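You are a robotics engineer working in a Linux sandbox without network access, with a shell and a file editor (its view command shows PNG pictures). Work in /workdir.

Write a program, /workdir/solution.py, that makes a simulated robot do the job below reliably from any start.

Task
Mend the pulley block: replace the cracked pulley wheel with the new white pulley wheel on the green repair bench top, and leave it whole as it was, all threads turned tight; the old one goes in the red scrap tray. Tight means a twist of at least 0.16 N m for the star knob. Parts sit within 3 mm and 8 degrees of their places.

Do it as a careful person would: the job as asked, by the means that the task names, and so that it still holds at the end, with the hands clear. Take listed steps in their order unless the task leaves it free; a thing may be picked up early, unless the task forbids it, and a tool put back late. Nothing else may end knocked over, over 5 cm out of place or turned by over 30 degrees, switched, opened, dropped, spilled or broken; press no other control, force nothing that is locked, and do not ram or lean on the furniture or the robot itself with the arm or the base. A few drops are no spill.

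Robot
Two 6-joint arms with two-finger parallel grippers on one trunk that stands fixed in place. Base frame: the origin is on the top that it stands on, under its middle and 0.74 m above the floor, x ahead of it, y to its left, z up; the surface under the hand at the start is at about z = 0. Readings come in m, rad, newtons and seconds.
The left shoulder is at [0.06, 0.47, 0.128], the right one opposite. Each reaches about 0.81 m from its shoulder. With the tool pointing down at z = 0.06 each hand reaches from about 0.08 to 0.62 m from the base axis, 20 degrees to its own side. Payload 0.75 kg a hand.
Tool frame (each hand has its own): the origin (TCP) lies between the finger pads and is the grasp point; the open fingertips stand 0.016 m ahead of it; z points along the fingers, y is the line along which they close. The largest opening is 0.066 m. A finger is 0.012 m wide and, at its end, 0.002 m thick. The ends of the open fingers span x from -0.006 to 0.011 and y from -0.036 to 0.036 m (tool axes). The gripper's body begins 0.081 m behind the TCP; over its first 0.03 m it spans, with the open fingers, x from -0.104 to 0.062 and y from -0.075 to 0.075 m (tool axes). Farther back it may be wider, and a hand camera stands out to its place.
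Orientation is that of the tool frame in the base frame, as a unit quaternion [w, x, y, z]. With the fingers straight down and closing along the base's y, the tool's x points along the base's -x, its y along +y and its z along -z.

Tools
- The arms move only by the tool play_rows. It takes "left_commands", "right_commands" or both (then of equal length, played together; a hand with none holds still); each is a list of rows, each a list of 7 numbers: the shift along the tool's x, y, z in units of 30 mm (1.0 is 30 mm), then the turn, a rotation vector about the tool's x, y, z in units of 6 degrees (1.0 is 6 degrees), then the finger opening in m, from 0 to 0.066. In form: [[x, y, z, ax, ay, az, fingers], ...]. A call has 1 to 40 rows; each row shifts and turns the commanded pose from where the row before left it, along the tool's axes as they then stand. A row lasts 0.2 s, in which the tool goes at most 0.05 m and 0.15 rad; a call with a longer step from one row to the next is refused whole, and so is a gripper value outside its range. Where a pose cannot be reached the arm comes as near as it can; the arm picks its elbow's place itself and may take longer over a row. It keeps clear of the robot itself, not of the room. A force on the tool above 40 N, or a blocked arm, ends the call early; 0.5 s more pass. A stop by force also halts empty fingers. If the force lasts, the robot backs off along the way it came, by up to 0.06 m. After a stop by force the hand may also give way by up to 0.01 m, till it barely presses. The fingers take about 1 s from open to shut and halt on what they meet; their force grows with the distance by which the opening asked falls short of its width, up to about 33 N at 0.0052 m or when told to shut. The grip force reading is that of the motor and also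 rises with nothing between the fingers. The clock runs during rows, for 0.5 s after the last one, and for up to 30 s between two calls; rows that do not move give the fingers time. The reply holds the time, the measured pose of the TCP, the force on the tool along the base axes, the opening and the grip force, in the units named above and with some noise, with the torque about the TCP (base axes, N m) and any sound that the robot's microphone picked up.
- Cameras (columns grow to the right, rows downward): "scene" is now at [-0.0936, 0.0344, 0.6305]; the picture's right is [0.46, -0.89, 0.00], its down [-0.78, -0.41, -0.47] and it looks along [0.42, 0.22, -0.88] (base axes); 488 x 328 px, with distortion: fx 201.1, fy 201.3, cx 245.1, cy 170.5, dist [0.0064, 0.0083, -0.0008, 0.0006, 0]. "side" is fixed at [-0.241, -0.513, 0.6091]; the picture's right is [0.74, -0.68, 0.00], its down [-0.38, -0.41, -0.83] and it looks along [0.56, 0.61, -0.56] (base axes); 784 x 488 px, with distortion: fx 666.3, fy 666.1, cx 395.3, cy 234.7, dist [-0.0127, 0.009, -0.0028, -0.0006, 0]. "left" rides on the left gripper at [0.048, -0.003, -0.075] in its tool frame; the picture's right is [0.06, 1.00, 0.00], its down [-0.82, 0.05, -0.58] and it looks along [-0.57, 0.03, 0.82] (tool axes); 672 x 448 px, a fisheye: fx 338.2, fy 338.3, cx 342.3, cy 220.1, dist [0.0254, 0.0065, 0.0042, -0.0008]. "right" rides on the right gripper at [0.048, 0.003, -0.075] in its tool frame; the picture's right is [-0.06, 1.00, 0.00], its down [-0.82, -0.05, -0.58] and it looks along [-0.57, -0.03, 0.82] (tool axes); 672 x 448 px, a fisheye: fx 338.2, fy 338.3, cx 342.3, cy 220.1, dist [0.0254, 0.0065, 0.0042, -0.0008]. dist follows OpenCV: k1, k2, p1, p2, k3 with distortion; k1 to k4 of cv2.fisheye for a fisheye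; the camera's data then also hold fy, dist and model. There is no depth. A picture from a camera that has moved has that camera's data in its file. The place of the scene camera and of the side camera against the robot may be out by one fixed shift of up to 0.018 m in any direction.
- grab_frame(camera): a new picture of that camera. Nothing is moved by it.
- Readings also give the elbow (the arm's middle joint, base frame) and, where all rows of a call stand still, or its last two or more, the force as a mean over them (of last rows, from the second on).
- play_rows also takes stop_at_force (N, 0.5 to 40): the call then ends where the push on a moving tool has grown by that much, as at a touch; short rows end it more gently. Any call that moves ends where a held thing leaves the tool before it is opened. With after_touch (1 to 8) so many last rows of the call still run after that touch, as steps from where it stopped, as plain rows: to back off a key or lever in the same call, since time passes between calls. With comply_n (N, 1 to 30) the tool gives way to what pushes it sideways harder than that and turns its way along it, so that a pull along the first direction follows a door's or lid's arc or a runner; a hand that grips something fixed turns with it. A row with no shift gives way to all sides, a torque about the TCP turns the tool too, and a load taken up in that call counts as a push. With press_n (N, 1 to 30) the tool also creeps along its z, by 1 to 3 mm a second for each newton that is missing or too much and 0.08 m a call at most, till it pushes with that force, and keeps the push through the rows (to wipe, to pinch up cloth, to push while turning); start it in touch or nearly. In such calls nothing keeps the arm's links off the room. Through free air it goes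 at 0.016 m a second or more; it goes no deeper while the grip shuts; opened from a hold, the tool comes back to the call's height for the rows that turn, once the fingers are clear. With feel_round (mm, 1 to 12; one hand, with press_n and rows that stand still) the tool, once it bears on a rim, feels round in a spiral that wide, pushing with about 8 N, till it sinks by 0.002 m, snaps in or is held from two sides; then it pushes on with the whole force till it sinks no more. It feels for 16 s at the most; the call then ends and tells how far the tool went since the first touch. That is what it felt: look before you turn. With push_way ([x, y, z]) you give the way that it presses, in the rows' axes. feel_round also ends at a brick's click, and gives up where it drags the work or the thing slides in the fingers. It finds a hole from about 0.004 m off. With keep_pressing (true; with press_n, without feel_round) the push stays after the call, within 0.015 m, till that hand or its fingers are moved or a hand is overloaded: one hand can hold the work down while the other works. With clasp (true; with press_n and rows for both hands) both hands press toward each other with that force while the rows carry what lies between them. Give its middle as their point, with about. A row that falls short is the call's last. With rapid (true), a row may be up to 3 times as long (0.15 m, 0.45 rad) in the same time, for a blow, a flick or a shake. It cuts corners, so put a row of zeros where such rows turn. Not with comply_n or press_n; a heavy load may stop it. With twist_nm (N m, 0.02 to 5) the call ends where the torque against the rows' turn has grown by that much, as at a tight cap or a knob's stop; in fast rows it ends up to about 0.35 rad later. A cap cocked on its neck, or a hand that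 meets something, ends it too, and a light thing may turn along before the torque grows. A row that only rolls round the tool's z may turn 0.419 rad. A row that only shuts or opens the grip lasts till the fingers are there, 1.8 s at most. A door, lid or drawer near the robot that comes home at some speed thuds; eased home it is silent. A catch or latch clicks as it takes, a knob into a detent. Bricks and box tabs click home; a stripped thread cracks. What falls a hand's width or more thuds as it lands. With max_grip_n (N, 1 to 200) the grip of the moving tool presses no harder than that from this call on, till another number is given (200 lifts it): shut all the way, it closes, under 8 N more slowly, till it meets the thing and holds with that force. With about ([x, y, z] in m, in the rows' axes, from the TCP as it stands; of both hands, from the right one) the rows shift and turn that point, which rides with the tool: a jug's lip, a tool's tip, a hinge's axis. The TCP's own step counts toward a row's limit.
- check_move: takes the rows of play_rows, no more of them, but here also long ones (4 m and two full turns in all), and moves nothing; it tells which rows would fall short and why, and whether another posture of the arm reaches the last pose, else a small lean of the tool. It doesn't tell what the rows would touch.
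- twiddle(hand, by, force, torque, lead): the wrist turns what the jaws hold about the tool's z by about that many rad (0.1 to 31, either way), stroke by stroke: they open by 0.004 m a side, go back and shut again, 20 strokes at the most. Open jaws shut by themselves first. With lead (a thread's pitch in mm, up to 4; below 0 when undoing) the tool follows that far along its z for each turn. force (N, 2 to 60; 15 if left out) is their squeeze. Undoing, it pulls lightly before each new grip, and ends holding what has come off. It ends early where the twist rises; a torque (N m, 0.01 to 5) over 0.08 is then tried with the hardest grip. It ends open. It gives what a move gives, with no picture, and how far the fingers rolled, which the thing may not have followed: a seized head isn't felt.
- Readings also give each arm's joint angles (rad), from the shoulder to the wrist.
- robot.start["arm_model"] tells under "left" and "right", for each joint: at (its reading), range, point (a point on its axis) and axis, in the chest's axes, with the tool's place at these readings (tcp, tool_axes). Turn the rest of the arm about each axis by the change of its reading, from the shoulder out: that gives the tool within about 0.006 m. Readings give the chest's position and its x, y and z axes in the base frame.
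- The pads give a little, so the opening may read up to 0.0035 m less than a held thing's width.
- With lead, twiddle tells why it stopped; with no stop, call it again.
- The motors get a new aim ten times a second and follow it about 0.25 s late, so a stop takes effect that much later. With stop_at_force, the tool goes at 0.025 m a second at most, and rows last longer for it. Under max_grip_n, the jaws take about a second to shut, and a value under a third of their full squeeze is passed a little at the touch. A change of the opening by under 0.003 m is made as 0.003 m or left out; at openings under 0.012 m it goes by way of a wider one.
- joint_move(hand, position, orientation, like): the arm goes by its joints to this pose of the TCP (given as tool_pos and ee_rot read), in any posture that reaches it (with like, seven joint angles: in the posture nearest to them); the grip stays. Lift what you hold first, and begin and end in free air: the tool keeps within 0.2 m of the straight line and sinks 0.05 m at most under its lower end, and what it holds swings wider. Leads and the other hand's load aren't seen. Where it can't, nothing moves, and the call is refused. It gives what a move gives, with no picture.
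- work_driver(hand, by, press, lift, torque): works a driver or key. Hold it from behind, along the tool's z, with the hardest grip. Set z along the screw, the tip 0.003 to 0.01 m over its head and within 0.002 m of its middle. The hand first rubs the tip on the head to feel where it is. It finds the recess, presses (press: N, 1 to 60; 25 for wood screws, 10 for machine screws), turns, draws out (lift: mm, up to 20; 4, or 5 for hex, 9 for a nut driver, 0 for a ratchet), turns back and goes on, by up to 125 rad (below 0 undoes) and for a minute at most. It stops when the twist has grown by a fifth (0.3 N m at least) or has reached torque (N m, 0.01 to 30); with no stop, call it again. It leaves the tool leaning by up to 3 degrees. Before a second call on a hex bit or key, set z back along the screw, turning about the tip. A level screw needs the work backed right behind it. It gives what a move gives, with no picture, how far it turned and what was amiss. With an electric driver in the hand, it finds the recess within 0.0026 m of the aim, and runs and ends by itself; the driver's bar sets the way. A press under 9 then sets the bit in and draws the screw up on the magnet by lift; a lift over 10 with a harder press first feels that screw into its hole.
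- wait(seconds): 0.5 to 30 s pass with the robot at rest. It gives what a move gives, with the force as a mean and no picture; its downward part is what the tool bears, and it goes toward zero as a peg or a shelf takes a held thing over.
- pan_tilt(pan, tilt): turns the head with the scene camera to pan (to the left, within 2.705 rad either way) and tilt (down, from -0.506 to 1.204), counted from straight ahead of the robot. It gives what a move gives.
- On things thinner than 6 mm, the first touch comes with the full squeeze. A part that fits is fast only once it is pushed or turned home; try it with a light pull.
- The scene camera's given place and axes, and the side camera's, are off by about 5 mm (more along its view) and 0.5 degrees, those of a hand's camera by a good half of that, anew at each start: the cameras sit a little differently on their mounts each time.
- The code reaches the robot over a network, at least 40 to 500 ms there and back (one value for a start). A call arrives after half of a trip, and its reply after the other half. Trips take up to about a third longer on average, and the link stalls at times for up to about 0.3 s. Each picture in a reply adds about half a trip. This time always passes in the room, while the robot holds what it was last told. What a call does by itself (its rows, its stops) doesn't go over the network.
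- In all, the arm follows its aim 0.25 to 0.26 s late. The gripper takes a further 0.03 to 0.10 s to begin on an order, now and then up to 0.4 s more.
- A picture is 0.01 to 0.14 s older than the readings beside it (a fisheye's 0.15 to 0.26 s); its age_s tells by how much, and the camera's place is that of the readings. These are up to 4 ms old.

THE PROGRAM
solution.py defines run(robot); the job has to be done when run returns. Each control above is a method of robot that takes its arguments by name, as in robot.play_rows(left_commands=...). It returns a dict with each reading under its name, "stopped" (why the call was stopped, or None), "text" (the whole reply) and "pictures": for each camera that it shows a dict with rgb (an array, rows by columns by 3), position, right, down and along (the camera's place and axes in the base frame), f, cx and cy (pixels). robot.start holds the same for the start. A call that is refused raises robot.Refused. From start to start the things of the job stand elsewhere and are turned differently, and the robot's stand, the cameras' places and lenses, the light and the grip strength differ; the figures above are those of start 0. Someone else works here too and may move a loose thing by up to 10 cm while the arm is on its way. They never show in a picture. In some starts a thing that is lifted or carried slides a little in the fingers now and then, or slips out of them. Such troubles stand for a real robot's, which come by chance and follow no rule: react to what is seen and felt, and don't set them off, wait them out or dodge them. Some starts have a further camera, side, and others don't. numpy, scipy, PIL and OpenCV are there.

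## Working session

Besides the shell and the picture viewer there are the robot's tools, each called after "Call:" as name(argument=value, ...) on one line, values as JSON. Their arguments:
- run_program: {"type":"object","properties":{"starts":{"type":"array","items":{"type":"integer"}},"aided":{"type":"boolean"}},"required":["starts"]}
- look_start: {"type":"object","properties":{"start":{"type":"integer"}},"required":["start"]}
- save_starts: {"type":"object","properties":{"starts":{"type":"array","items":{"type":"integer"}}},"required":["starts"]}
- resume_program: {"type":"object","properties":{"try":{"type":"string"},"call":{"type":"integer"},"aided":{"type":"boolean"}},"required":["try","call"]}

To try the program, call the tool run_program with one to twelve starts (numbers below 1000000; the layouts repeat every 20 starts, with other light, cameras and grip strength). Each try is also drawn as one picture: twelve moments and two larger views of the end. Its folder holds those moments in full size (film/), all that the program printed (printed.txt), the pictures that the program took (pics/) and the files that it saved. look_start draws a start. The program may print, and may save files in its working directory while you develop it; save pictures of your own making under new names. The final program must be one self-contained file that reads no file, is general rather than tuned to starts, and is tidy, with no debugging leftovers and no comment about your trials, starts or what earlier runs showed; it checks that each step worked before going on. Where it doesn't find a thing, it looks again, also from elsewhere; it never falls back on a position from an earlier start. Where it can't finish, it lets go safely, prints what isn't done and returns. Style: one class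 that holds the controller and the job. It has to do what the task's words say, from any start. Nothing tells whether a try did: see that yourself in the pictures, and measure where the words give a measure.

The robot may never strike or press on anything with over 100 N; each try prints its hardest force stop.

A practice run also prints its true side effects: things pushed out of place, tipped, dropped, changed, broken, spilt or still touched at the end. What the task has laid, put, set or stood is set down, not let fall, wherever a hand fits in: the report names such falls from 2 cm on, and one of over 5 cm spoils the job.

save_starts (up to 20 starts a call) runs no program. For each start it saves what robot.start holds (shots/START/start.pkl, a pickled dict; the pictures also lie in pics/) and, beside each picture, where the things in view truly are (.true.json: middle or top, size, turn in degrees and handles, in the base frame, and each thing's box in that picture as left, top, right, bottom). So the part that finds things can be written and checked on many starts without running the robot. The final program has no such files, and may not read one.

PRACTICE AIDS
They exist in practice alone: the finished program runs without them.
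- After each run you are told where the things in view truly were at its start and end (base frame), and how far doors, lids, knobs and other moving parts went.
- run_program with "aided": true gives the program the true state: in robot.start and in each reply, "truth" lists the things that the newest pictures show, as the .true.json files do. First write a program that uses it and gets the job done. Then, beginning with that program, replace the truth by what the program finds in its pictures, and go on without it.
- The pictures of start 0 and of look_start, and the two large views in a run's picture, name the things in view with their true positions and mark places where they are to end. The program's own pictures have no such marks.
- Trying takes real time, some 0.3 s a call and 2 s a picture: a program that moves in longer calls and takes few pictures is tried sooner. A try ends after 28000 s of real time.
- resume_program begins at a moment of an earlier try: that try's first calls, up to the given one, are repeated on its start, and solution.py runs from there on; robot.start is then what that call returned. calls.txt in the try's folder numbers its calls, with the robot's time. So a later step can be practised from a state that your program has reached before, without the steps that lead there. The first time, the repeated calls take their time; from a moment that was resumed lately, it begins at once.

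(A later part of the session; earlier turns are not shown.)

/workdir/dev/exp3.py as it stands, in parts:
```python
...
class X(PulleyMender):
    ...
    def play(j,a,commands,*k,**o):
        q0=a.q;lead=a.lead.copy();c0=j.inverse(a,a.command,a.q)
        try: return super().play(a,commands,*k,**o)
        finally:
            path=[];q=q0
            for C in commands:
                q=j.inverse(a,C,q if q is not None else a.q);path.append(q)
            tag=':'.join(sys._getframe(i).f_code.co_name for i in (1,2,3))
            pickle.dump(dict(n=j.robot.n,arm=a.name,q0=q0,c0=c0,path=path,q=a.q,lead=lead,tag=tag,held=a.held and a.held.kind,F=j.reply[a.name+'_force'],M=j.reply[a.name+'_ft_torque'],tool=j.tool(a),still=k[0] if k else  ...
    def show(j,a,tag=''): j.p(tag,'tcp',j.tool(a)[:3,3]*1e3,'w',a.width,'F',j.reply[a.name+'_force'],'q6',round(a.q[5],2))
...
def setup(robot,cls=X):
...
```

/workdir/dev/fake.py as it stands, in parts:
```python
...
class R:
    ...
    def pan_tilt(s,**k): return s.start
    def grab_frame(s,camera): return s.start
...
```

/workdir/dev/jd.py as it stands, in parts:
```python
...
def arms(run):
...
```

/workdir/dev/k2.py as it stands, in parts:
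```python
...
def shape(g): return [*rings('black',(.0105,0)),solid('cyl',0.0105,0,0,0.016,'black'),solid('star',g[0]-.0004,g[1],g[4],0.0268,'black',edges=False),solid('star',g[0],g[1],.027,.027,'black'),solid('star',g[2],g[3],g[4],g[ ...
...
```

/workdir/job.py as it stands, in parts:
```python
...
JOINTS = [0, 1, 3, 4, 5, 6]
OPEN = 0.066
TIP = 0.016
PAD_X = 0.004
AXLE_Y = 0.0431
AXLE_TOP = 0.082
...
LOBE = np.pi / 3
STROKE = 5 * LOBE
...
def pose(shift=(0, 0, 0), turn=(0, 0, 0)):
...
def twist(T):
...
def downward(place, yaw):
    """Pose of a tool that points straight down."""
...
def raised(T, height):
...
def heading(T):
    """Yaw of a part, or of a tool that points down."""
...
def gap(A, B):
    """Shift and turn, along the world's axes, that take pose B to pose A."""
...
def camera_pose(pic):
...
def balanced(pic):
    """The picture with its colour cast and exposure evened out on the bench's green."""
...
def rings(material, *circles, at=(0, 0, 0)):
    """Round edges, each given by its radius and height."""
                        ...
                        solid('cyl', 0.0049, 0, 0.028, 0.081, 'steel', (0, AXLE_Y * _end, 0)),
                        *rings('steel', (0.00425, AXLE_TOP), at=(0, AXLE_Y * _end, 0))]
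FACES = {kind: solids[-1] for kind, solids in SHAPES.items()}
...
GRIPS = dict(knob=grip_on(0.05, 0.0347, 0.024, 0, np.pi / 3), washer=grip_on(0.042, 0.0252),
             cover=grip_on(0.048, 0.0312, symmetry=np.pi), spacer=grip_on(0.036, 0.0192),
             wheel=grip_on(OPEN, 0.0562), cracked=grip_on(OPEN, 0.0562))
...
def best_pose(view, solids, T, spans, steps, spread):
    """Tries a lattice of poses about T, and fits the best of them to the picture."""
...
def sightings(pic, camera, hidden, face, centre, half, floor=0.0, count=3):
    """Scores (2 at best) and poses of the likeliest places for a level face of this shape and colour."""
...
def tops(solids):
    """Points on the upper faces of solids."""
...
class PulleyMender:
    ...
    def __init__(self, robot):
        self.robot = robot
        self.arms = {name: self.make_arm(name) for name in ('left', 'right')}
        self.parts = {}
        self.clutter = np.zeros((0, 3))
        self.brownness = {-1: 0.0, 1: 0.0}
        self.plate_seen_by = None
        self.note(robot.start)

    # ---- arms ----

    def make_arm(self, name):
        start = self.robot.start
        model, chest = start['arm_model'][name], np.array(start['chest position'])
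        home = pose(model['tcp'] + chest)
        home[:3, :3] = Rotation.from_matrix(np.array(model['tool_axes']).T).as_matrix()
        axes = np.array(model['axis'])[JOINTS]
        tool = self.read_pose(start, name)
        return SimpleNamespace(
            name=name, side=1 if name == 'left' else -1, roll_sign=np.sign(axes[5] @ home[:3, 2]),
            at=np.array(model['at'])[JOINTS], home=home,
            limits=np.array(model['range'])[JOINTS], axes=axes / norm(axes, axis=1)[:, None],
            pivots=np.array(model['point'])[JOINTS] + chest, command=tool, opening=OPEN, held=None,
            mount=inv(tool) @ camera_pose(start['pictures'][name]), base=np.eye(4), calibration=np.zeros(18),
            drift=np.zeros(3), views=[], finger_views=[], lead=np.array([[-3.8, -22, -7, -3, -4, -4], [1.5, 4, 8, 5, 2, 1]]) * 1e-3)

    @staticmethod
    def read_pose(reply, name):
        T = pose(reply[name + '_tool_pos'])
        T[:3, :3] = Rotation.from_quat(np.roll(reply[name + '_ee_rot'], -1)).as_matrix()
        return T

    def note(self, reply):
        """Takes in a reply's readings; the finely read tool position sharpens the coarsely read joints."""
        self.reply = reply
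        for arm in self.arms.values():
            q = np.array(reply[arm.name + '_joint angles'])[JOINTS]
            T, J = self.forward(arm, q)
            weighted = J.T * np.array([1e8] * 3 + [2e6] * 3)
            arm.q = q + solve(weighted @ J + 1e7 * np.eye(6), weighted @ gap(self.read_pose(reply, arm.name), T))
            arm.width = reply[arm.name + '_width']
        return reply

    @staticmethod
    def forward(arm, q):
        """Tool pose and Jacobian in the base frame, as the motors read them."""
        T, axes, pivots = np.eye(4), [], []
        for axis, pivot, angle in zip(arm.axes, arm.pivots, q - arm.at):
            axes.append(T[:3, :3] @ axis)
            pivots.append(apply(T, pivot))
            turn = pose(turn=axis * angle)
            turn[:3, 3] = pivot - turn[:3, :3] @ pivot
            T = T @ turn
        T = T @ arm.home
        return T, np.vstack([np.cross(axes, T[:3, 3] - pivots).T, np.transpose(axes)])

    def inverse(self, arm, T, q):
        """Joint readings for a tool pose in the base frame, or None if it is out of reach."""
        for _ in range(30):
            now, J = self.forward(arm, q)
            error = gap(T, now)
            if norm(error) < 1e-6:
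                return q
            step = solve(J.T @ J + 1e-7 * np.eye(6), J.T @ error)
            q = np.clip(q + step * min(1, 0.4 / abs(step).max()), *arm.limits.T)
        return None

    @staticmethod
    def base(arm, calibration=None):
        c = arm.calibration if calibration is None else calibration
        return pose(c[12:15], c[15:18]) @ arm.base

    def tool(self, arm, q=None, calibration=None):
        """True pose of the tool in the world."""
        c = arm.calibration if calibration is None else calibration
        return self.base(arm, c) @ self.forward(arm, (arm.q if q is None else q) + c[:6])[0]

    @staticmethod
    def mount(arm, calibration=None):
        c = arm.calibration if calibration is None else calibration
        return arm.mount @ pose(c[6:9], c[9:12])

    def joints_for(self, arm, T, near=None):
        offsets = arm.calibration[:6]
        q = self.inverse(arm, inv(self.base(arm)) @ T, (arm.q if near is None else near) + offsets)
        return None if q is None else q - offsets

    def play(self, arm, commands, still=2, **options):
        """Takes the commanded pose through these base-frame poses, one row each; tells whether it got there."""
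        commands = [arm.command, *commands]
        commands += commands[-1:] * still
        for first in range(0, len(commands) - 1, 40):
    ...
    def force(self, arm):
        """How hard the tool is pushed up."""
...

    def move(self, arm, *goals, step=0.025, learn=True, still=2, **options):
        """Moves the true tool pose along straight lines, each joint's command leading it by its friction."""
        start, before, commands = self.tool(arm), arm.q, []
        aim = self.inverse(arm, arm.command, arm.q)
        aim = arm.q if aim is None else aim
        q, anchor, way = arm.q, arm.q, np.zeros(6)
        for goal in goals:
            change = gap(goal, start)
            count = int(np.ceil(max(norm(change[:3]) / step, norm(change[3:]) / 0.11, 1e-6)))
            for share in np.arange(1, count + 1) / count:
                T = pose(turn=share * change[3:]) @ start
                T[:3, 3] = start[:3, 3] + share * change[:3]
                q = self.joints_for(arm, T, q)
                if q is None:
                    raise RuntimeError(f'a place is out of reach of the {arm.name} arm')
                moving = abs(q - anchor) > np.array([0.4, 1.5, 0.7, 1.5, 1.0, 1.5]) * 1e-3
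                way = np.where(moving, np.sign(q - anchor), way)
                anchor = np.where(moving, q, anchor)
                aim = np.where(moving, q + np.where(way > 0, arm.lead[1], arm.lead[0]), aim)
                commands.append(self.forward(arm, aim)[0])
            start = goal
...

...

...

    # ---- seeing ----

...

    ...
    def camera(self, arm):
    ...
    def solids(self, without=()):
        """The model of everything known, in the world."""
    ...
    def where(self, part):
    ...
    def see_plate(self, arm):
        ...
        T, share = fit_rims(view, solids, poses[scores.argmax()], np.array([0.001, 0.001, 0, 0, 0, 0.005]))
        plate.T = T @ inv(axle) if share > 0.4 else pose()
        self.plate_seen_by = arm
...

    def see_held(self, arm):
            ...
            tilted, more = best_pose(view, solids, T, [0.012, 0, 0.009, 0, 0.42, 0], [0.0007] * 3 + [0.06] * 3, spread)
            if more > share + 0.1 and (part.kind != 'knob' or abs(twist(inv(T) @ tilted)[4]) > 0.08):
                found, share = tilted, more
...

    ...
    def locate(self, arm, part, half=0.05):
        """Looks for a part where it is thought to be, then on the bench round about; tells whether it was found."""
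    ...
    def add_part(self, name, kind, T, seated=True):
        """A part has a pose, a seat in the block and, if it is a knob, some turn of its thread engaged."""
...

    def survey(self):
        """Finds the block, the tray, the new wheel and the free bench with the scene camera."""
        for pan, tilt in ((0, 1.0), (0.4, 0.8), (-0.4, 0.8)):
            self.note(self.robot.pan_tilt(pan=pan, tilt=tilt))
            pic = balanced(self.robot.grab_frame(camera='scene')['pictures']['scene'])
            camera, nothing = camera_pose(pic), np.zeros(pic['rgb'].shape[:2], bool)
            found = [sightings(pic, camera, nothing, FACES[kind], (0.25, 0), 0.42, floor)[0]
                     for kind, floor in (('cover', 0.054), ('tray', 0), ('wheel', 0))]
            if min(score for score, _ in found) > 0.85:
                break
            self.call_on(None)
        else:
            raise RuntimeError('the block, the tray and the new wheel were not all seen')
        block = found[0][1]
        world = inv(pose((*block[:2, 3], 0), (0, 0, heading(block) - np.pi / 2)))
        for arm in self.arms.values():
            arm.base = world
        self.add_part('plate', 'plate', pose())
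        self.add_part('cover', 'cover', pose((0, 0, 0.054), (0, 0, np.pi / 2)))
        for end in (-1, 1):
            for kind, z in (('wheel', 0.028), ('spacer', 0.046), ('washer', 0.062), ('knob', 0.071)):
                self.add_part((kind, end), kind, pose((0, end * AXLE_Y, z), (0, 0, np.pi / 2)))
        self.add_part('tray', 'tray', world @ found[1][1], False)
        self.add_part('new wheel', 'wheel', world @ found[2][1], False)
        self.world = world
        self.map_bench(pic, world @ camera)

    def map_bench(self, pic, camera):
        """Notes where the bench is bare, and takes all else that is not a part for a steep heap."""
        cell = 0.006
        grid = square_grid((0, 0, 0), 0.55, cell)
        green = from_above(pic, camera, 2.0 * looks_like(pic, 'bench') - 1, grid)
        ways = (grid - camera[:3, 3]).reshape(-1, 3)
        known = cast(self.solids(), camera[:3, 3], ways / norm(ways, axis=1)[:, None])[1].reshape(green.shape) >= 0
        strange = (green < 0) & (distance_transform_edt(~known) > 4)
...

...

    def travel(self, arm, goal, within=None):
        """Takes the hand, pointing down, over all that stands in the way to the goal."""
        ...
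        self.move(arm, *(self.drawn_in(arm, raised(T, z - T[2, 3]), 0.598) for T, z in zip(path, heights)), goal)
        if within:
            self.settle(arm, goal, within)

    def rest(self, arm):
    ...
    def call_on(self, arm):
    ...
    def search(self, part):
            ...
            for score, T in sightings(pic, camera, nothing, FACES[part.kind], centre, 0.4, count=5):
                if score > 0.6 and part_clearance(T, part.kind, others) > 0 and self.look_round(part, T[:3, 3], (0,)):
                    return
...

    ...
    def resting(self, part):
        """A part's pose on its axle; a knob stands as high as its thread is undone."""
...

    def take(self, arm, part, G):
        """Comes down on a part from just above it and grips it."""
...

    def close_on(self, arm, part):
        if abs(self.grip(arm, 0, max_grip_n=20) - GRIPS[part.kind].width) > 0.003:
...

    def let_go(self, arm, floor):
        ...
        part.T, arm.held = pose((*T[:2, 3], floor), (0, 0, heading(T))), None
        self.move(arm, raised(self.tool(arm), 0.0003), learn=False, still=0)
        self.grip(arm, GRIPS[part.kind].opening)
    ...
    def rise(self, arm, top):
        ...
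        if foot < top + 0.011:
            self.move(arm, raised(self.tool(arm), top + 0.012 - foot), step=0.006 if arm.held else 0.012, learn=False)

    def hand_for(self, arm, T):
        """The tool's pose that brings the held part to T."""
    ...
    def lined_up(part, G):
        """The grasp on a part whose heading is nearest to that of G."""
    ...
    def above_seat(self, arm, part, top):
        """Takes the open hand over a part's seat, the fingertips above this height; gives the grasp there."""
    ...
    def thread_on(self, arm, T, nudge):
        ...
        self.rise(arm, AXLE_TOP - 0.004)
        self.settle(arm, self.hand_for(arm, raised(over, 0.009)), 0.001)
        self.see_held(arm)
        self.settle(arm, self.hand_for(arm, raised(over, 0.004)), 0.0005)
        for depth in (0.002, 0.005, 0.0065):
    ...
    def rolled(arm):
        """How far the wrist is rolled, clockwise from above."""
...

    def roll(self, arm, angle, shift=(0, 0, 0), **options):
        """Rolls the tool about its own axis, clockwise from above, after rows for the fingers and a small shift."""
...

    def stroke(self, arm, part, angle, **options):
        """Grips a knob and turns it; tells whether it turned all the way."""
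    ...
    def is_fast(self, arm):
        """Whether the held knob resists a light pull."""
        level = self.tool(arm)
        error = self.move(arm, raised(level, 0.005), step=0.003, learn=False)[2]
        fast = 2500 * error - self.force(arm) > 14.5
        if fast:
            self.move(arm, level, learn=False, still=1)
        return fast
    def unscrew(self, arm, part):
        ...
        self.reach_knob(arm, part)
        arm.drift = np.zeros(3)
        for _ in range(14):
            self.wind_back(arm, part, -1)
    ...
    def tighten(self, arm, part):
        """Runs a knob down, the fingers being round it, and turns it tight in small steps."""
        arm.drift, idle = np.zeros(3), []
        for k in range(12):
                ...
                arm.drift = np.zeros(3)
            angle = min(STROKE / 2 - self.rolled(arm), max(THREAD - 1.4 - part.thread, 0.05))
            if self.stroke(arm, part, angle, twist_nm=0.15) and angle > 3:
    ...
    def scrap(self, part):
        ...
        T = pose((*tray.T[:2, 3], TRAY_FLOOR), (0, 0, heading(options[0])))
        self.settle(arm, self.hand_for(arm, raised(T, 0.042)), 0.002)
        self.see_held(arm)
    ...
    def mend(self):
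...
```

```bash
cd /workdir && python3 - <<'E'
s=open('job.py').read()
def rep(a,b,n=1):
    global s
    assert s.count(a)>=1,a
    s=s.replace(a,b) if n==0 else s.replace(a,b,n)
def between(a,b,new):
    global s
    i=s.index(a);k=s.index(b,i);s=s[:i]+new+s[k:]
rep("OPEN = 0.066\n","""# How far a joint's command lies from its reading at the start, and while the joint falls or rises.
SAG = np.array([0, -8, -7, 0, 0, 0]) * 1e-3
LEADS = np.array([[-3, -26, -15, -2, -3, -4], [3, -3, -2, 2, 3, 4]]) * 1e-3
OPEN = 0.066
""")
rep("*rings('steel', (0.00425, AXLE_TOP), at=","*rings('steel', (0.0041, AXLE_TOP), (0.005, 0.0811), at=")
rep("""        self.note(robot.start)
""","""        self.note(robot.start)
        for arm in self.arms.values():
            arm.command = self.forward(arm, arm.q + SAG)[0]
""")
rep("command=tool, opening=OPEN, held=None,","opening=OPEN, held=None,")
rep("""            drift=np.zeros(3), views=[], finger_views=[], lead=np.array([[-3.8, -22, -7, -3, -4, -4], [1.5, 4, 8, 5, 2, 1]]) * 1e-3)""",
"""            views=[], finger_views=[], lags=[[] for _ in JOINTS])""")
between("    def move(self, arm, *goals","    # ---- seeing ----",'''    @staticmethod
    def leads(arm, T):
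        """How far each joint's command has to lead it, falling and rising, as earlier moves near this pose show."""
        leads = LEADS.copy()
        for j, lags in enumerate(arm.lags):
            x = np.array([(*T[:2, 3], -1, 0), (*T[:2, 3], 1, 0), *lags[-80:]])
            alike = 1 + np.exp(-(norm(x[:, None, :2] - x[:, :2], axis=2) / 0.25) ** 2)
            alike *= 1 + 0.5 * np.outer(x[:, 2], x[:, 2])
            leads[:, j] += alike[:2, 2:] @ solve(alike[2:, 2:] + 0.5 * np.eye(len(x) - 2), x[2:, 3])
        return leads

    def reach(self, arm, T, near):
        q = self.joints_for(arm, T, near)
        if q is None:
            raise RuntimeError(f'a place is out of reach of the {arm.name} arm')
        return q

    def poised(self, arm, T):
        """The command that holds the tool at a pose, with each joint in the middle of its friction."""
        return self.forward(arm, self.reach(arm, T, arm.q) + self.leads(arm, T).mean(0))[0]

    def move(self, arm, *goals, step=0.025, learn=True, still=2):
        """Moves the true tool pose along straight lines, each joint's command leading it by its friction."""
        start, leads, commands = self.tool(arm), self.leads(arm, goals[-1]), []
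        q, anchor, aim, run = arm.q, arm.q, arm.q + leads.mean(0), np.zeros(6)
        for goal in goals:
            change = gap(goal, start)
            count = int(np.ceil(max(norm(change[:3]) / step, norm(change[3:]) / 0.11, 1e-6)))
            for share in np.arange(1, count + 1) / count:
                T = pose(turn=share * change[3:]) @ start
                T[:3, 3] = start[:3, 3] + share * change[:3]
                q = self.reach(arm, T, q)
                moving = abs(q - anchor) > np.array([0.4, 1.0, 1.0, 1.5, 1.0, 1.5]) * 1e-3
                run = np.where(moving, run * (run * (q - anchor) > 0) + q - anchor, run)
                anchor = np.where(moving, q, anchor)
                aim = np.where(moving, q + np.where(run > 0, leads[1], leads[0]), aim)
                commands.append(self.forward(arm, aim)[0])
            start = goal
        self.play(arm, commands, still)
        if learn and self.force(arm) < 7:
            for j in np.flatnonzero(abs(run) > 0.0025):
                arm.lags[j].append((*start[:2, 3], np.sign(run[j]), aim[j] - arm.q[j] - LEADS[int(run[j] > 0), j]))
        return gap(start, self.tool(arm))

    def settle(self, arm, goal, sideways, height):
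        """Repeats a move until the tool stands at the goal, to within about these distances."""
        for slack in np.linspace(1, 1.7, 9):
            error = gap(goal, self.tool(arm)) / slack
            if norm(error[:2]) < sideways and abs(error[2]) < height and norm(error[3:]) < 0.006 + 6 * sideways:
                break
            self.move(arm, goal, still=1)

    def grip(self, arm, opening, **options):
        arm.opening = opening
        self.play(arm, [self.poised(arm, self.tool(arm))], still=1, **options)
        return arm.width

''')
rep("""    def joints_for(self, arm, T, near=None):
        offsets = arm.calibration[:6]
        q = self.inverse(arm, inv(self.base(arm)) @ T, (arm.q if near is None else near) + offsets)""",
"""    def joints_for(self, arm, T, near):
        offsets = arm.calibration[:6]
        q = self.inverse(arm, inv(self.base(arm)) @ T, near + offsets)""")
rep("if share > 0.4 else pose()","if share > 0.46 else pose()")
rep("""            if more > share + 0.1 and (part.kind != 'knob' or abs(twist(inv(T) @ tilted)[4]) > 0.08):""",
"""            tilt = abs(twist(inv(T) @ tilted)[4])
            if more > share + 0.1 + 0.3 * tilt and (part.kind != 'knob' or tilt > 0.08):""")
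between("    def survey(self):","    def map_bench",'''    def survey(self):
        """Finds the block, the tray, the new wheel and the free bench with the scene camera."""
        self.parts = {}
        self.add_part('plate', 'plate', pose())
        self.add_part('cover', 'cover', pose((0, 0, 0.054), (0, 0, np.pi / 2)))
        for end in (-1, 1):
            for kind, z in (('wheel', 0.028), ('spacer', 0.046), ('washer', 0.062), ('knob', 0.071)):
                self.add_part((kind, end), kind, pose((0, end * AXLE_Y, z), (0, 0, np.pi / 2)))
        for pan, tilt in ((0, 1.0), (0.4, 0.8), (-0.4, 0.8)):
            view = self.overview(pan, tilt, pose())
            (score, cover), (tray_score, tray), (wheel_score, wheel) = (
                sightings(view.pic, view.camera, view.hidden, FACES[kind], (0.25, 0), 0.42, floor)[0]
                for kind, floor in (('cover', 0.054), ('tray', 0), ('wheel', 0)))
            block, share = best_pose(view, self.solids(), pose((*cover[:2, 3], 0), (0, 0, heading(cover) - np.pi / 2)),
                                     [0.016, 0.012, 0, 0, 0, 0.2], [0.002] * 5 + [0.02], [0.003, 0.003, 0, 0, 0, 0.03])
            if min(score + 0.15, tray_score, wheel_score) > 0.85 and share > 0.3:
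                break
            self.call_on(None)
        else:
            raise RuntimeError('the block, the tray and the new wheel were not all seen')
        self.world = inv(block)
        for arm in self.arms.values():
            arm.base = self.world
        self.add_part('tray', 'tray', self.world @ tray, False)
        self.add_part('new wheel', 'wheel', self.world @ wheel, False)
        self.map_bench(view.pic, self.world @ view.camera)

    def overview(self, pan, tilt, base):
        """A picture from the head, with its camera's pose for this pose of the base."""
        self.note(self.robot.pan_tilt(pan=pan, tilt=tilt))
        pic = balanced(self.robot.grab_frame(camera='scene')['pictures']['scene'])
        return SimpleNamespace(pic=pic, camera=base @ camera_pose(pic), hidden=np.zeros(pic['rgb'].shape[:2], bool), solids=[])

''')
between("""            self.note(self.robot.pan_tilt(pan=pan, tilt=tilt))
            pic = balanced(self.robot.grab_frame(camera='scene')['pictures']['scene'])
            camera, others""","                if score > 0.6 and","""            view, others = self.overview(pan, tilt, self.world), tops(self.solids())
            for score, T in sightings(view.pic, view.camera, view.hidden, FACES[part.kind], centre, 0.4, count=5):
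""")
rep("def travel(self, arm, goal, within=None):","def travel(self, arm, goal):")
rep("""        if within:
            self.settle(arm, goal, within)
""","")
between("    def take(self, arm, part, G):","    def close_on",'''    def lower_round(self, arm, part, G):
        """Brings the open fingers down round a part from just above it."""
        self.settle(arm, raised(G, FACES[part.kind].z1 + TIP + 0.01 - GRIPS[part.kind].tool[2, 3]), 0.0015, 0.004)
        self.move(arm, raised(G, 0.001), step=0.012)
        self.settle(arm, G, 0.0012, 0.0011)
        if self.tool(arm)[2, 3] > G[2, 3] + 0.003:
            raise RuntimeError(f'the fingers did not get down round the {part.label}')

    def take(self, arm, part, G):
        self.lower_round(arm, part, G)
        self.close_on(arm, part)

''')
rep("self.move(arm, raised(self.tool(arm), 0.0003), learn=False, still=0)","self.play(arm, [self.poised(arm, self.tool(arm))], still=0)")
rep("step=0.006 if arm.held else 0.012, learn=False)","step=0.006 if arm.held else 0.012)")
rep("self.settle(arm, self.hand_for(arm, raised(over, 0.009)), 0.001)","self.settle(arm, self.hand_for(arm, raised(over, 0.009)), 0.0025, 0.004)")
rep("self.settle(arm, self.hand_for(arm, raised(over, 0.004)), 0.0005)","self.settle(arm, self.hand_for(arm, raised(over, 0.004)), 0.0006, 0.002)")
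rep("self.settle(arm, self.hand_for(arm, raised(T, 0.042)), 0.002)","self.settle(arm, self.hand_for(arm, raised(T, 0.042)), 0.003, 0.004)")
between("    def roll(self, arm, angle","    def stroke(",'''    def roll(self, arm, angle, start=None, **options):
        """Rolls the tool clockwise from above; before that, the fingers move and the command goes to this start."""
        count = int(np.ceil(abs(angle) / 0.41))
        rows = [arm.command] * (abs(arm.width - arm.opening) > 0.01 and not arm.held) + ([] if start is None else [start])
        start = rows[-1] if rows else arm.command
        return self.play(arm, rows + [start @ pose(turn=(0, 0, angle * (k + 1) / count)) for k in range(count)], **options)

    def reach_knob(self, arm, part):
        """Lowers the open fingers round a knob on its axle."""
        part.T = pose(self.resting(part)[:3, 3], (0, 0, heading(part.T)))
        G = self.above_seat(arm, part, part.T[2, 3] + FACES['knob'].z1)
        if not self.locate(arm, part):
            part.seated, part.lost = False, True
            raise RuntimeError('a knob is not seen on its axle')
        self.lower_round(arm, part, self.lined_up(part, G))

    def wind_back(self, arm, part, way):
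        """Lets go of a knob and rolls back by whole lobes, to where a stroke in this direction begins."""
        arm.opening = GRIPS['knob'].opening
        part.T = raised(part.T, self.resting(part)[2, 3] - part.T[2, 3])
        here, G = self.tool(arm), downward((part.T @ GRIPS['knob'].tool)[:3, 3], heading(self.tool(arm)))
        start = self.poised(arm, raised(G, np.clip(1.5 * (G[2, 3] - here[2, 3]), -0.004, 0.004)))
        self.roll(arm, -way * LOBE * np.floor((way * self.rolled(arm) + STROKE / 2 + 0.17) / LOBE), start, still=0)

''')
between("        level = self.tool(arm)\n        error = self.move(arm, raised(level, 0.005)","        if fast:","""        level = self.tool(arm)
        error = self.move(arm, raised(level, 0.005), step=0.003, learn=False)[2]
        friction = 150 * np.ptp(self.leads(arm, level)[:, 1])
        fast = error > 0.0035 or -self.force(arm) > friction + 3
""")
rep("        arm.drift = np.zeros(3)\n        for _ in range(14):","        for _ in range(14):")
between("        arm.drift, idle = np.zeros(3), []","            angle = min(STROKE","""        idle = []
        for _ in range(12):
            self.wind_back(arm, part, 1)
""")
open('job.py','w').write(s)
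s=open('dev/exp3.py').read()
rep("lead=a.lead.copy();","lead=j.leads(a,j.tool(a));")
open('dev/exp3.py','w').write(s)
E
grep -n "drift\|\.lead\b\|settle(" job.py; python3 -c "import job"; sed -n '/def thread_on/,/def fit(/p;/def start_thread/,/def tighten/p' job.py
```

```text
674:    def settle(self, arm, goal, sideways, height):
1105:        self.settle(arm, raised(G, FACES[part.kind].z1 + TIP + 0.01 - GRIPS[part.kind].tool[2, 3]), 0.0015, 0.004)
1107:        self.settle(arm, G, 0.0012, 0.0011)
1229:        self.settle(arm, self.hand_for(arm, raised(over, 0.009)), 0.0025, 0.004)
1231:        self.settle(arm, self.hand_for(arm, raised(over, 0.004)), 0.0006, 0.002)
1413:        self.settle(arm, self.hand_for(arm, raised(T, 0.042)), 0.003, 0.004)
    def thread_on(self, arm, T, nudge):
        """Brings the held part over the axle's end, in line with its seat T, and lowers it by a few millimetres."""
        over = pose((*nudge, AXLE_TOP - T[2, 3])) @ T
        self.rise(arm, AXLE_TOP - 0.004)
        self.settle(arm, self.hand_for(arm, raised(over, 0.009)), 0.0025, 0.004)
        self.see_held(arm)
        self.settle(arm, self.hand_for(arm, raised(over, 0.004)), 0.0006, 0.002)
        for depth in (0.002, 0.005, 0.0065):
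            error = self.move(arm, self.hand_for(arm, raised(over, -depth)), step=0.003, learn=False)[2]
            if depth + error > 0.004 or error < -0.003:
                break

    def fit(self, arm):
    def start_thread(self, arm):
        """Sets the held knob on its axle and turns it until its thread has caught."""
        part, T = arm.held, self.over_seat(arm, arm.held)
        self.travel(arm, self.hand_for(arm, raised(T, AXLE_TOP + 0.013 - T[2, 3])))
        self.plate_seen_by = None
        for nudge in NUDGES:
            self.rise(arm, AXLE_TOP - 0.004)
            self.roll(arm, -STROKE / 2 - self.rolled(arm), still=1)
            self.thread_on(arm, pose(T[:3, 3], (0, 0, heading(self.where(part)))), nudge)
            if norm(part.in_hand[:2, 3]) > 0.003 or norm(part.in_hand[:2, 2]) > 0.07:
                raise RuntimeError('a knob sits askew in the fingers')
            part.thread = 0.0
            if self.stroke(arm, part, STROKE / 2 - self.rolled(arm), twist_nm=0.15) and self.is_fast(arm):
                part.T = pose((*self.where(part)[:2, 3] / 2 + T[:2, 3] / 2, self.resting(part)[2, 3]))
                part.seated, arm.held = True, None
                return
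            self.roll(arm, -STROKE / 2 - self.rolled(arm), still=1)
        raise RuntimeError('the thread of a knob does not catch')

    def tighten(self, arm, part):
```

```bash
cd /workdir && cat > solution.py <<'E'
import sys; sys.path[:0]=['/workdir','/workdir/dev']
from exp3 import *
def run(robot):
    j=setup(robot);j.mend();print('end',j.robot.n,round(time.time()-j.t0))
E
```

```text
(no output)
```

Call:
run_program(starts=[28], aided=true)

```text
start 28: the program ran to its end; ended at 709 s after 370 calls; force stops 0; side effects: none; picture: runs/014_start28/film.png
truly, at the start (base frame, m): white pulley wheel middle [0.25, 0.151, 0.037], turned -90.0 degrees; white pulley wheel middle [0.287, 0.356, 0.009], turned 81.0 degrees; cover plate middle [0.25, 0.108, 0.058], turned -90.0 degrees; thick washer middle [0.25, 0.151, 0.066], turned -90.0 degrees; thick washer middle [0.25, 0.065, 0.066], turned -90.0 degrees; star knob middle [0.25, 0.151, 0.084], turned -90.0 degrees; star knob middle [0.25, 0.065, 0.084], turned -90.0 degrees; cracked pulley wheel middle [0.25, 0.065, 0.037], turned -90.0 degrees; red scrap tray top [0.149, -0.088, 0.004], turned -117.0 degrees; tap body middle [0.318, -0.262, 0.032], turned -90.0 degrees; pulley leaflet middle [0.544, 0.09, 0.133], turned -91.0 degrees; axle plate middle [0.25, 0.108, 0.047], turned -90.0 degrees; valve stem middle [0.23, -0.237, 0.041], turned -90.0 degrees; red scrap tray middle [0.149, -0.088, 0.016], turned -117.0 degrees; valve stem middle [0.23, -0.282, 0.041], turned -90.0 degrees; tap body middle [0.318, -0.342, 0.032], turned -90.0 degrees
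truly, at the end (base frame, m): white pulley wheel middle [0.251, 0.151, 0.037], turned -90.0 degrees; white pulley wheel middle [0.25, 0.065, 0.037], turned 21.0 degrees; cover plate middle [0.251, 0.107, 0.058], turned -90.0 degrees; thick washer middle [0.251, 0.15, 0.066], turned -180.0 degrees; thick washer middle [0.251, 0.065, 0.066], turned -121.0 degrees; star knob middle [0.25, 0.151, 0.084], turned 159.0 degrees; star knob middle [0.25, 0.065, 0.084], turned 151.0 degrees; cracked pulley wheel middle [0.15, -0.089, 0.013], turned -75.0 degrees; red scrap tray top [0.149, -0.088, 0.004], turned -117.0 degrees; black gasket middle [0.23, -0.366, 0.039], turned -90.0 degrees; black gasket middle [0.23, -0.324, 0.039], turned -90.0 degrees; tap body middle [0.318, -0.342, 0.032], turned -90.0 degrees; valve stem middle [0.23, -0.282, 0.041], turned -90.0 degrees; tap body middle [0.318, -0.262, 0.032], turned -90.0 degrees; valve stem middle [0.23, -0.237, 0.041], turned -90.0 degrees; axle plate middle [0.25, 0.108, 0.047], turned -90.0 degrees
Trying again, because the knob did not come all the way down.
Trying again, because the knob did not come all the way down.
end 370 1281
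```

```bash
cd /workdir; cat runs/014_start28/log.txt | cut -c1-170
```

```text
  5 block right True [ 10.29 -14.13   1.52   6.27  30.13   3.71]
  7 block right True [ 0.96  0.69  0.15 -1.06  2.83  0.51]
  9 block right True [-0.52 -0.24 -0.19  0.78  0.46 -0.53]
  11 block right True [ 0.12 -0.45 -0.15  0.04  1.56 -0.52]
  13 block right True [-0.18  0.07 -0.03 -0.04 -0.95 -0.24]
  16 block left True [  9.04 -16.89   0.16 -25.14 -25.12  -2.44]
  18 block left True [ 0.14  1.29  0.81 -1.42  3.8  -1.01]
  20 block left True [-0.16  0.45  0.05  0.73 -0.66 -0.2 ]
  22 block left True [ 0.04 -0.03  0.15 -0.14  0.15  0.01]
  24 block left True [-0.05 -0.01 -0.29  0.38  0.18  0.34]
  24 CHECKPOINT 0 prepare [] clock 52.1 wall 73
  26 locate knob True [  0.14 -43.17  70.53] change [ 0.14 -0.07 -0.47 -0.86] [0.56, 0.83]
  32 stroke -5.16 True turns 5.23 off [0.16 0.12 1.03] w 0.0348 Fz -0.3 Tz -0.03
  34 stroke -5.25 True turns 4.40 off [ 0.11 -0.07  1.53] w 0.0348 Fz 2.1 Tz -0.07
  36 stroke -5.25 True turns 3.57 off [0.02 0.06 1.8 ] w 0.0348 Fz 0.7 Tz -0.02
  38 stroke -5.25 True turns 2.73 off [-0.05 -0.45  1.84] w 0.0348 Fz 1.7 Tz -0.05
  40 stroke -5.25 True turns 1.90 off [ 0.08 -0.52  1.83] w 0.0348 Fz 0.9 Tz -0.05
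  42 stroke -5.25 True turns 1.07 off [ 0.04 -0.78  1.59] w 0.0348 Fz 1.9 Tz -0.08
  44 stroke -5.25 True turns 0.23 off [ 0.01 -0.31  1.83] w 0.0348 Fz 2.7 Tz -0.01
  46 stroke -5.25 True turns -0.60 off [ 0.03 -0.89  0.7 ] w 0.0348 Fz 1.0 Tz -0.02
  47 gripped knob [-1.31  0.   24.35] tcp [  0.23 -44.36 104.43] w 0.0346 F [-1.0, 2.2, -1.2] q6 2.6
  48 pull error 2.1 F -3.4
  48 fast False
  51 held knob [-1.31  0.   24.35] change [0. 0. 0. 0. 0. 0.] foot [-112.36   -8.05   39.96] [0.4, 0.74]
  52 FREE HANDS
  55 held knob [-1.31  0.   24.35] change [0. 0. 0. 0. 0. 0.] foot [-113.4    -7.58   39.18] [0.38, 0.82]
  55 NOT BARE
  57 held knob [-1.31  0.   24.35] change [0. 0. 0. 0. 0. 0.] foot [-173.52   28.49   40.64] [0.39, 0.85]
  57 NOT BARE
  59 held knob [-1.31  0.   24.35] change [0. 0. 0. 0. 0. 0.] foot [-197.45   89.31   41.03] [0.38, 0.84]
  60 FREE HANDS
  63 held knob [ 1.05  0.09 34.8 ] change [ -2.35   0.09 -10.45  -0.     2.71   6.53] foot [-197.28   91.88   28.05] [0.57, 0.81]
  65 set down 0.1 tcp [-197.78   87.64   34.94] w 0.0346 F [-0.2, -0.3, 12.4] q6 -0.01
  69 locate knob True [-197.58   88.38   -0.03] change [   0.09   -0.1    -0.03 1035.39] [0.82, 0.83, 0.0, 0.0]
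  70 CHECKPOINT 1 lay_aside ['knob'] clock 164.8 wall 300
  72 locate knob True [-0.22 42.36 70.52] change [-0.22 -0.74 -0.48  4.92] [0.77]
  80 stroke -5.27 True turns 5.21 off [0.4  0.67 0.98] w 0.0348 Fz -0.4 Tz -0.04
  82 stroke -5.24 True turns 4.38 off [ 0.58 -0.82  1.43] w 0.0348 Fz 0.8 Tz 0.0
  84 stroke -5.24 True turns 3.55 off [ 0.65 -0.37  1.71] w 0.0348 Fz 3.8 Tz -0.03
  86 stroke -5.25 True turns 2.72 off [ 0.7  -0.71  1.91] w 0.0348 Fz -0.3 Tz -0.01
  88 stroke -5.25 True turns 1.88 off [ 0.84 -0.95  1.47] w 0.0348 Fz 2.7 Tz -0.02
  90 stroke -5.25 True turns 1.05 off [ 0.88 -0.2   1.68] w 0.0348 Fz 3.9 Tz -0.01
  92 stroke -5.25 True turns 0.22 off [ 0.68 -0.41  1.79] w 0.0348 Fz 2.7 Tz -0.05
  94 stroke -5.25 True turns -0.62 off [ 0.82 -1.04  1.25] w 0.0348 Fz -0.1 Tz -0.04
  95 gripped knob [-1.29  0.   24.99] tcp [  0.7   41.28 105.08] w 0.0346 F [0.8, -2.7, -0.4] q6 2.61
  96 pull error -0.8 F -4.2
  96 fast False
  99 held knob [-1.67  0.06 25.57] change [ 0.38  0.06 -0.58 -0.    2.23 -3.15] foot [-99.08  78.01  38.46] [0.64, 0.79]
  101 set down -0.4 tcp [-101.93   77.29   25.17] w 0.0346 F [1.4, -0.1, 10.2] q6 1.24
  105 locate knob True [-100.63   77.05   -0.01] change [-0.4  -0.19 -0.01 -3.35] [0.63, 0.63]
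  105 CHECKPOINT 2 lay_aside ['knob'] clock 254.9 wall 472
  107 plate [0. 0. 0.] [0.38]
  111 gripped washer [ 4.07  0.   17.58] tcp [  0.22 -47.09  79.6 ] w 0.025 F [2.0, -3.7, 2.7] q6 -0.47
  114 held washer [ 2.96  0.05 17.63] change [ 1.11  0.05 -0.04  0.    1.1  -0.  ] foot [-63.82 149.64  40.34] [1.0]
  116 set down -0.1 tcp [-64.2  146.87  17.58] w 0.025 F [-0.4, 0.5, 12.4] q6 -0.56
  120 locate washer True [-63.92 150.19  -0.12] change [ 0.2   0.46 -0.12 -0.  ] [0.91, 0.9, 0.0, 0.0]
  120 CHECKPOINT 3 lay_aside ['washer'] clock 277.7 wall 510
  122 plate [ 0.46 -0.99  1.89] [0.6]
  126 gripped washer [ 3.83  0.   17.65] tcp [ 0.6  38.27 79.65] w 0.0252 F [2.1, -2.2, 0.8] q6 -0.55
  129 held washer [ 3.99  0.08 17.73] change [-0.16  0.08 -0.08 -0.    1.43  0.  ] foot [ 67.85 149.81  39.83] [0.94]
  132 set down -0.6 tcp [ 68.1  145.4   17.16] w 0.025 F [-0.7, 1.3, 11.8] q6 -0.89
  136 locate washer True [ 68.68 148.93  -0.22] change [ 0.44 -0.4  -0.22 -0.  ] [0.78, 0.77, 0.0, 0.0]
  136 CHECKPOINT 4 lay_aside ['washer'] clock 299.3 wall 542
  138 plate [ 0.32 -0.14  0.49] [0.76]
  142 gripped cover [ 4.5   0.   18.74] tcp [ 0.86 -4.6  72.75] w 0.0317 F [-0.8, 1.3, 0.1] q6 -0.5
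  145 held cover [ 5.    0.04 18.32] change [-0.51  0.04  0.42 -0.   -1.09 -0.12] foot [113.76   8.31  35.61] [0.85]
  147 set down 0.4 tcp [115.26  -0.74  18.68] w 0.0314 F [-1.0, 0.0, 6.8] q6 -0.72
  151 locate cover True [115.35   4.26   0.44] change [0.04 0.01 0.44 1.14] [0.85, 0.81, 0.37, 0.71]
  151 CHECKPOINT 5 lay_aside ['cover'] clock 320.1 wall 573
  153 plate [0.54 0.25 1.52] [0.77]
  157 gripped spacer [ 4.18  0.   17.94] tcp [  0.49 -47.03  63.94] w 0.0194 F [1.6, -3.0, 0.2] q6 -0.46
  160 held spacer [ 3.61  0.06 17.94] change [ 0.56  0.06  0.   -0.    0.18  0.  ] foot [  7.05 173.61  40.8 ] [0.99]
  163 set down -1.1 tcp [  7.64 169.31  16.89] w 0.0192 F [-1.7, 0.5, 11.7] q6 -0.82
  167 locate spacer True [  7.22 173.84  -0.5 ] change [-0.49  1.   -0.5  -0.  ] [0.93, 0.93, 0.0, 0.0]
  167 CHECKPOINT 6 lay_aside ['spacer'] clock 343.9 wall 603
  169 plate [0.14 0.3  1.04] [0.71]
  173 gripped cracked wheel [ 4.3   0.   18.07] tcp [  0.45 -47.06  46.08] w 0.0571 F [2.4, -5.3, -0.2] q6 -0.45
  176 locate tray True [-101.42 -195.38   -1.5 ] change [-1.9  -3.68 -1.5  45.43] [0.92, 0.93, 0.0, 0.18]
  179 held cracked wheel [ 3.06  0.08 17.69] change [ 1.25  0.08  0.38 -0.   -5.07 -0.  ] foot [-100.69 -195.88   42.59] [0.97]
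  181 set down 0.9 tcp [-100.08 -199.71   22.58] w 0.0571 F [0.5, -2.9, 6.1] q6 0.09
  185 locate cracked wheel True [-100.86 -197.11    3.98] change [-0.13 -0.27 -0.02  0.  ] [0.87, 0.86]
  185 CHECKPOINT 7 scrap ['cracked wheel'] clock 370.2 wall 638
  187 plate [ 0.33  0.51 -0.81] [0.88]
  189 locate new wheel True [ 37.89 248.48  -0.76] change [ 0.06  2.21 -0.76 -0.  ] [0.94, 0.94]
  194 gripped new wheel [ 4.47  0.   17.67] tcp [ 42.1  246.83  16.91] w 0.0571 F [-2.0, 0.8, 0.3] q6 -0.07
  196 held new wheel [ 4.47  0.08 16.98] change [ 0.    0.08  0.7  -0.   -0.55 -0.  ] foot [  0.18 -41.45  94.18] [0.96]
  199 threaded 5.0 [0. 0.] tcp [  0.19 -47.79  94.  ] w 0.0571 F [-0.6, 1.4, 1.1] q6 -0.46
  200 held new wheel [ 4.47  0.09 16.99] change [-0.    0.   -0.01 -0.    0.13 -0.  ] foot [  0.3  -43.37  77.  ] [0.95]
  202 set down 0.3 tcp [  0.54 -47.82  45.34] w 0.0571 F [0.6, -0.7, 9.9] q6 -0.46
  206 plate [0.08 0.46 0.94] [0.79]
  206 seat share [0.9]
  206 CHECKPOINT 8 put_back ['new wheel'] clock 401.7 wall 680
  208 locate spacer True [  7.32 173.8   -0.48] change [   0.1    -0.04    0.02 1569.12] [0.95, 0.95, 0.0, 0.0]
  213 gripped spacer [ 5.26  0.   18.06] tcp [ 11.11 170.27  17.6 ] w 0.0197 F [-0.7, -0.1, 0.1] q6 -0.04
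  216 held spacer [ 4.78  0.12 18.19] change [ 0.48  0.12 -0.14 -0.    1.37  0.  ] foot [  0.9  -42.61  89.77] [0.91]
  220 threaded 4.8 [0. 0.] tcp [  0.59 -47.56  95.38] w 0.0194 F [-0.9, -0.8, 2.0] q6 -0.45
  221 held spacer [ 4.71  0.09 18.36] change [ 0.07 -0.03 -0.17 -0.    1.68  0.  ] foot [  0.71 -42.9   77.01] [0.97]
  223 set down -0.2 tcp [  0.6  -48.05  64.16] w 0.0194 F [0.4, -0.9, 7.6] q6 -0.45
  227 plate [0.24 0.4  1.38] [0.87]
  227 seat share [0.59]
  227 CHECKPOINT 9 put_back ['spacer'] clock 429.2 wall 728
  229 locate cover True [115.37   4.62   0.58] change [0.02 0.36 0.15 1.01] [0.85, 0.85, 0.38, 0.7]
  234 gripped cover [ 4.95  0.   18.57] tcp [116.04  -0.26  19.17] w 0.0317 F [-0.6, 0.4, 0.4] q6 -0.72
  236 held cover [ 4.78  0.03 18.85] change [ 0.16  0.03 -0.28 -0.    0.27 -0.64] foot [-0.06 -0.71 93.56] [0.84]
  239 threaded 6.2 [0. 0.] tcp [-0.16 -4.28 94.67] w 0.0314 F [-2.1, 3.1, -0.2] q6 -0.49
  240 held cover [ 4.86  0.03 18.82] change [-0.08 -0.    0.03 -0.    0.13  0.09] foot [-0.17  0.66 75.87] [0.84]
  242 set down 0.6 tcp [ 0.95 -4.87 73.44] w 0.0314 F [-0.2, 0.5, 9.3] q6 -0.5
  246 plate [ 0.4   0.06 -2.82] [0.84]
  246 seat share [0.97]
  246 CHECKPOINT 10 put_back ['cover'] clock 453.2 wall 778
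  248 locate washer True [-64.15 149.93  -0.16] change [-0.23 -0.26 -0.04 -0.  ] [0.81, 0.8, 0.37, 0.0]
  251 gripped washer [ 5.18  0.   18.48] tcp [-61.54 145.51  18.33] w 0.0252 F [0.6, -0.5, 0.8] q6 -0.05
  253 held washer [ 5.03  0.06 18.42] change [ 0.14  0.06  0.07  0.    2.84 -0.  ] foot [ -0.88 -41.67  91.58] [0.95]
  259 threaded 6.2 [0. 0.] tcp [  0.08 -47.48  94.23] w 0.025 F [-0.8, 2.4, -0.2] q6 -0.46
  260 held washer [ 5.08  0.05 18.32] change [-0.04 -0.01  0.09  0.    2.36 -0.  ] foot [  0.15 -42.39  75.91] [0.93]
  262 set down 0.3 tcp [  0.49 -48.6   80.64] w 0.025 F [-1.1, 0.7, 6.8] q6 -0.46
  266 plate [ 0.46 -0.06 -0.  ] [0.49]
  266 seat share [0.92]
  266 CHECKPOINT 11 put_back ['washer'] clock 478.6 wall 830
  268 locate washer True [ 67.67 149.61   0.16] change [  -1.      0.69    0.39 1569.3 ] [0.51, 0.55, 0.0]
  272 gripped washer [ 4.61  0.   17.71] tcp [ 72.25 148.25  17.89] w 0.0252 F [-3.2, 2.4, 0.5] q6 0.67
  274 held washer [ 4.19  0.05 18.25] change [ 0.43  0.05 -0.54  0.    1.51 -0.  ] foot [ 0.91 43.14 94.27] [0.94]
  277 threaded 5.0 [0. 0.] tcp [ 0.59 38.3  95.26] w 0.025 F [0.9, -0.2, 1.9] q6 -0.56
  278 held washer [ 4.23  0.06 18.14] change [-0.05  0.01  0.12  0.    2.08 -0.  ] foot [ 0.64 42.49 77.11] [0.9]
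  280 set down -0.0 tcp [ 0.84 38.24 80.1 ] w 0.025 F [-0.5, 1.9, 10.2] q6 -0.56
  284 plate [ 0.63 -0.08 -0.25] [0.69]
  284 seat share [0.92]
  284 CHECKPOINT 12 put_back ['washer'] clock 503.8 wall 877
  286 locate knob True [-197.63   88.2    -0.01] change [-0.05 -0.18  0.01  2.09] [0.86, 0.85, 0.0, 0.0]
  290 gripped knob [ 1.47  0.   24.63] tcp [-197.2    86.9    24.63] w 0.0348 F [-0.8, -1.0, -1.1] q6 -0.01
  293 held knob [ 1.53  0.03 24.23] change [-0.06  0.03  0.4  -0.    0.86 -2.2 ] foot [  0.31 -44.25  91.18] [0.51, 0.46]
  297 threaded 2.3 [0. 0.] tcp [  0.63 -42.28 103.91] w 0.0346 F [-1.2, 0.9, 13.0] q6 2.61
  298 stroke 5.23 True turns 0.83 off [ 197.27 -131.09   78.36] w 0.0346 Fz 10.0 Tz 0.06
  299 pull error 4.2 F -11.1
  300 pull error -0.2 F -0.9
  300 fast True
  302 stroke 5.23 True turns 1.66 off [-0.25  0.19  1.31] w 0.0348 Fz -0.1 Tz 0.02
  304 stroke 5.24 True turns 2.49 off [ 0.76 -0.68 -0.75] w 0.0348 Fz 0.0 Tz 0.03
  306 stroke 5.24 True turns 3.33 off [-0.38  0.29 -0.22] w 0.0348 Fz -0.6 Tz 0.01
  308 stroke 5.24 True turns 4.16 off [ 0.46 -0.1   0.19] w 0.0348 Fz 1.2 Tz 0.06
  310 stroke 5.25 True turns 4.99 off [ 0.65 -0.59 -0.54] w 0.0348 Fz -0.1 Tz 0.06
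  312 stroke 5.25 True turns 5.82 off [0.1  0.19 0.15] w 0.0348 Fz -0.1 Tz 0.09
  314 stroke 0.05 True turns 5.83 off [-0.34 -1.24  1.08] w 0.0348 Fz -0.5 Tz 0.04
  315 stroke 0.20 True turns 5.86 off [-0.48 -1.24  0.99] w 0.0348 Fz 0.1 Tz 0.03
  316 stroke 0.20 True turns 5.89 off [-0.72 -1.06  1.05] w 0.0348 Fz 0.4 Tz 0.03
  317 stroke 0.20 True turns 5.92 off [-1.26 -1.09  0.87] w 0.0348 Fz -0.6 Tz 0.07
  318 stroke 0.20 True turns 5.95 off [-1.33 -1.05  1.  ] w 0.0348 Fz 0.7 Tz 0.21
  319 stroke 0.04 True turns 5.96 off [-1.32 -0.98  0.94] w 0.0348 Fz 0.4 Tz 0.22
  320 stroke 0.04 True turns 5.97 off [-1.3  -0.98  0.98] w 0.0348 Fz 0.9 Tz 0.25
  321 stroke 0.04 True turns 5.97 off [-1.37 -0.98  0.97] w 0.0348 Fz 0.2 Tz 0.3
  322 stroke 0.04 True turns 5.98 off [-1.16 -0.68  0.94] w 0.0348 Fz 1.6 Tz 0.33
  326 locate knob True [  0.74 -43.47  71.08] change [ 0.17 -0.16  0.08 29.38] [0.58]
  326 CHECKPOINT 13 put_back ['knob'] clock 599.2 wall 1078
  328 plate [ 0.85 -1.44  0.  ] [0.5]
  330 locate knob True [-100.51   77.46    0.08] change [0.12 0.41 0.1  4.24] [0.65, 0.65]
  334 gripped knob [-0.16  0.   23.67] tcp [-100.67   77.11   23.76] w 0.0346 F [-0.9, 1.8, -0.2] q6 1.24
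  337 held knob [ 1.42  0.01 23.26] change [-1.57  0.01  0.42  0.    0.33  5.89] foot [ 1.77 41.11 94.47] [0.6, 0.57]
  341 threaded 2.1 [0. 0.] tcp [  0.51  43.86 103.1 ] w 0.0346 F [-4.2, 7.7, 12.2] q6 2.61
  342 stroke 5.23 True turns 0.83 off [100.44 -34.45  77.5 ] w 0.0346 Fz 11.1 Tz 0.03
  343 pull error 4.8 F -14.3
  344 pull error 0.1 F 4.3
  344 fast True
  346 stroke 5.25 True turns 1.66 off [-0.58  0.68  0.83] w 0.0348 Fz 0.1 Tz 0.02
  348 stroke 5.24 True turns 2.50 off [ 0.75  0.09 -1.77] w 0.0348 Fz -0.5 Tz 0.08
  350 stroke 5.25 True turns 3.33 off [-1.15  0.48  0.23] w 0.0348 Fz -0.4 Tz 0.06
  352 stroke 5.25 True turns 4.16 off [ 0.54 -0.09 -0.85] w 0.0348 Fz -0.1 Tz 0.01
  354 stroke 5.25 True turns 5.00 off [-0.3   0.64 -0.8 ] w 0.0348 Fz 0.1 Tz 0.01
  356 stroke 5.22 True turns 5.83 off [ 0.4   0.35 -0.43] w 0.0348 Fz 0.4 Tz 0.08
  358 stroke 0.05 True turns 5.83 off [-0.16 -1.18  0.48] w 0.0348 Fz -0.2 Tz 0.08
  359 stroke 0.16 True turns 5.86 off [-0.42 -1.06  0.49] w 0.0348 Fz 4.5 Tz 0.03
  360 stroke 0.20 True turns 5.89 off [-0.72 -0.97  0.52] w 0.0348 Fz 4.6 Tz 0.04
  361 stroke 0.20 True turns 5.92 off [-1.31 -1.    0.56] w 0.0348 Fz 3.6 Tz 0.01
  362 stroke 0.20 True turns 5.95 off [-1.64 -0.96  0.48] w 0.0348 Fz 2.7 Tz 0.09
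  363 stroke 0.11 True turns 5.97 off [-1.57 -0.75  0.45] w 0.0348 Fz 2.1 Tz 0.25
  364 stroke 0.04 True turns 5.97 off [-1.67 -0.7   0.5 ] w 0.0348 Fz 4.6 Tz 0.23
  365 stroke 0.04 True turns 5.98 off [-1.87 -0.53  0.39] w 0.0348 Fz 1.8 Tz 0.32
  369 locate knob True [ 0.23 42.78 70.48] change [-0.73  0.72 -0.52 12.67] [0.65]
  369 CHECKPOINT 14 put_back ['knob'] clock 704.4 wall 1278
```

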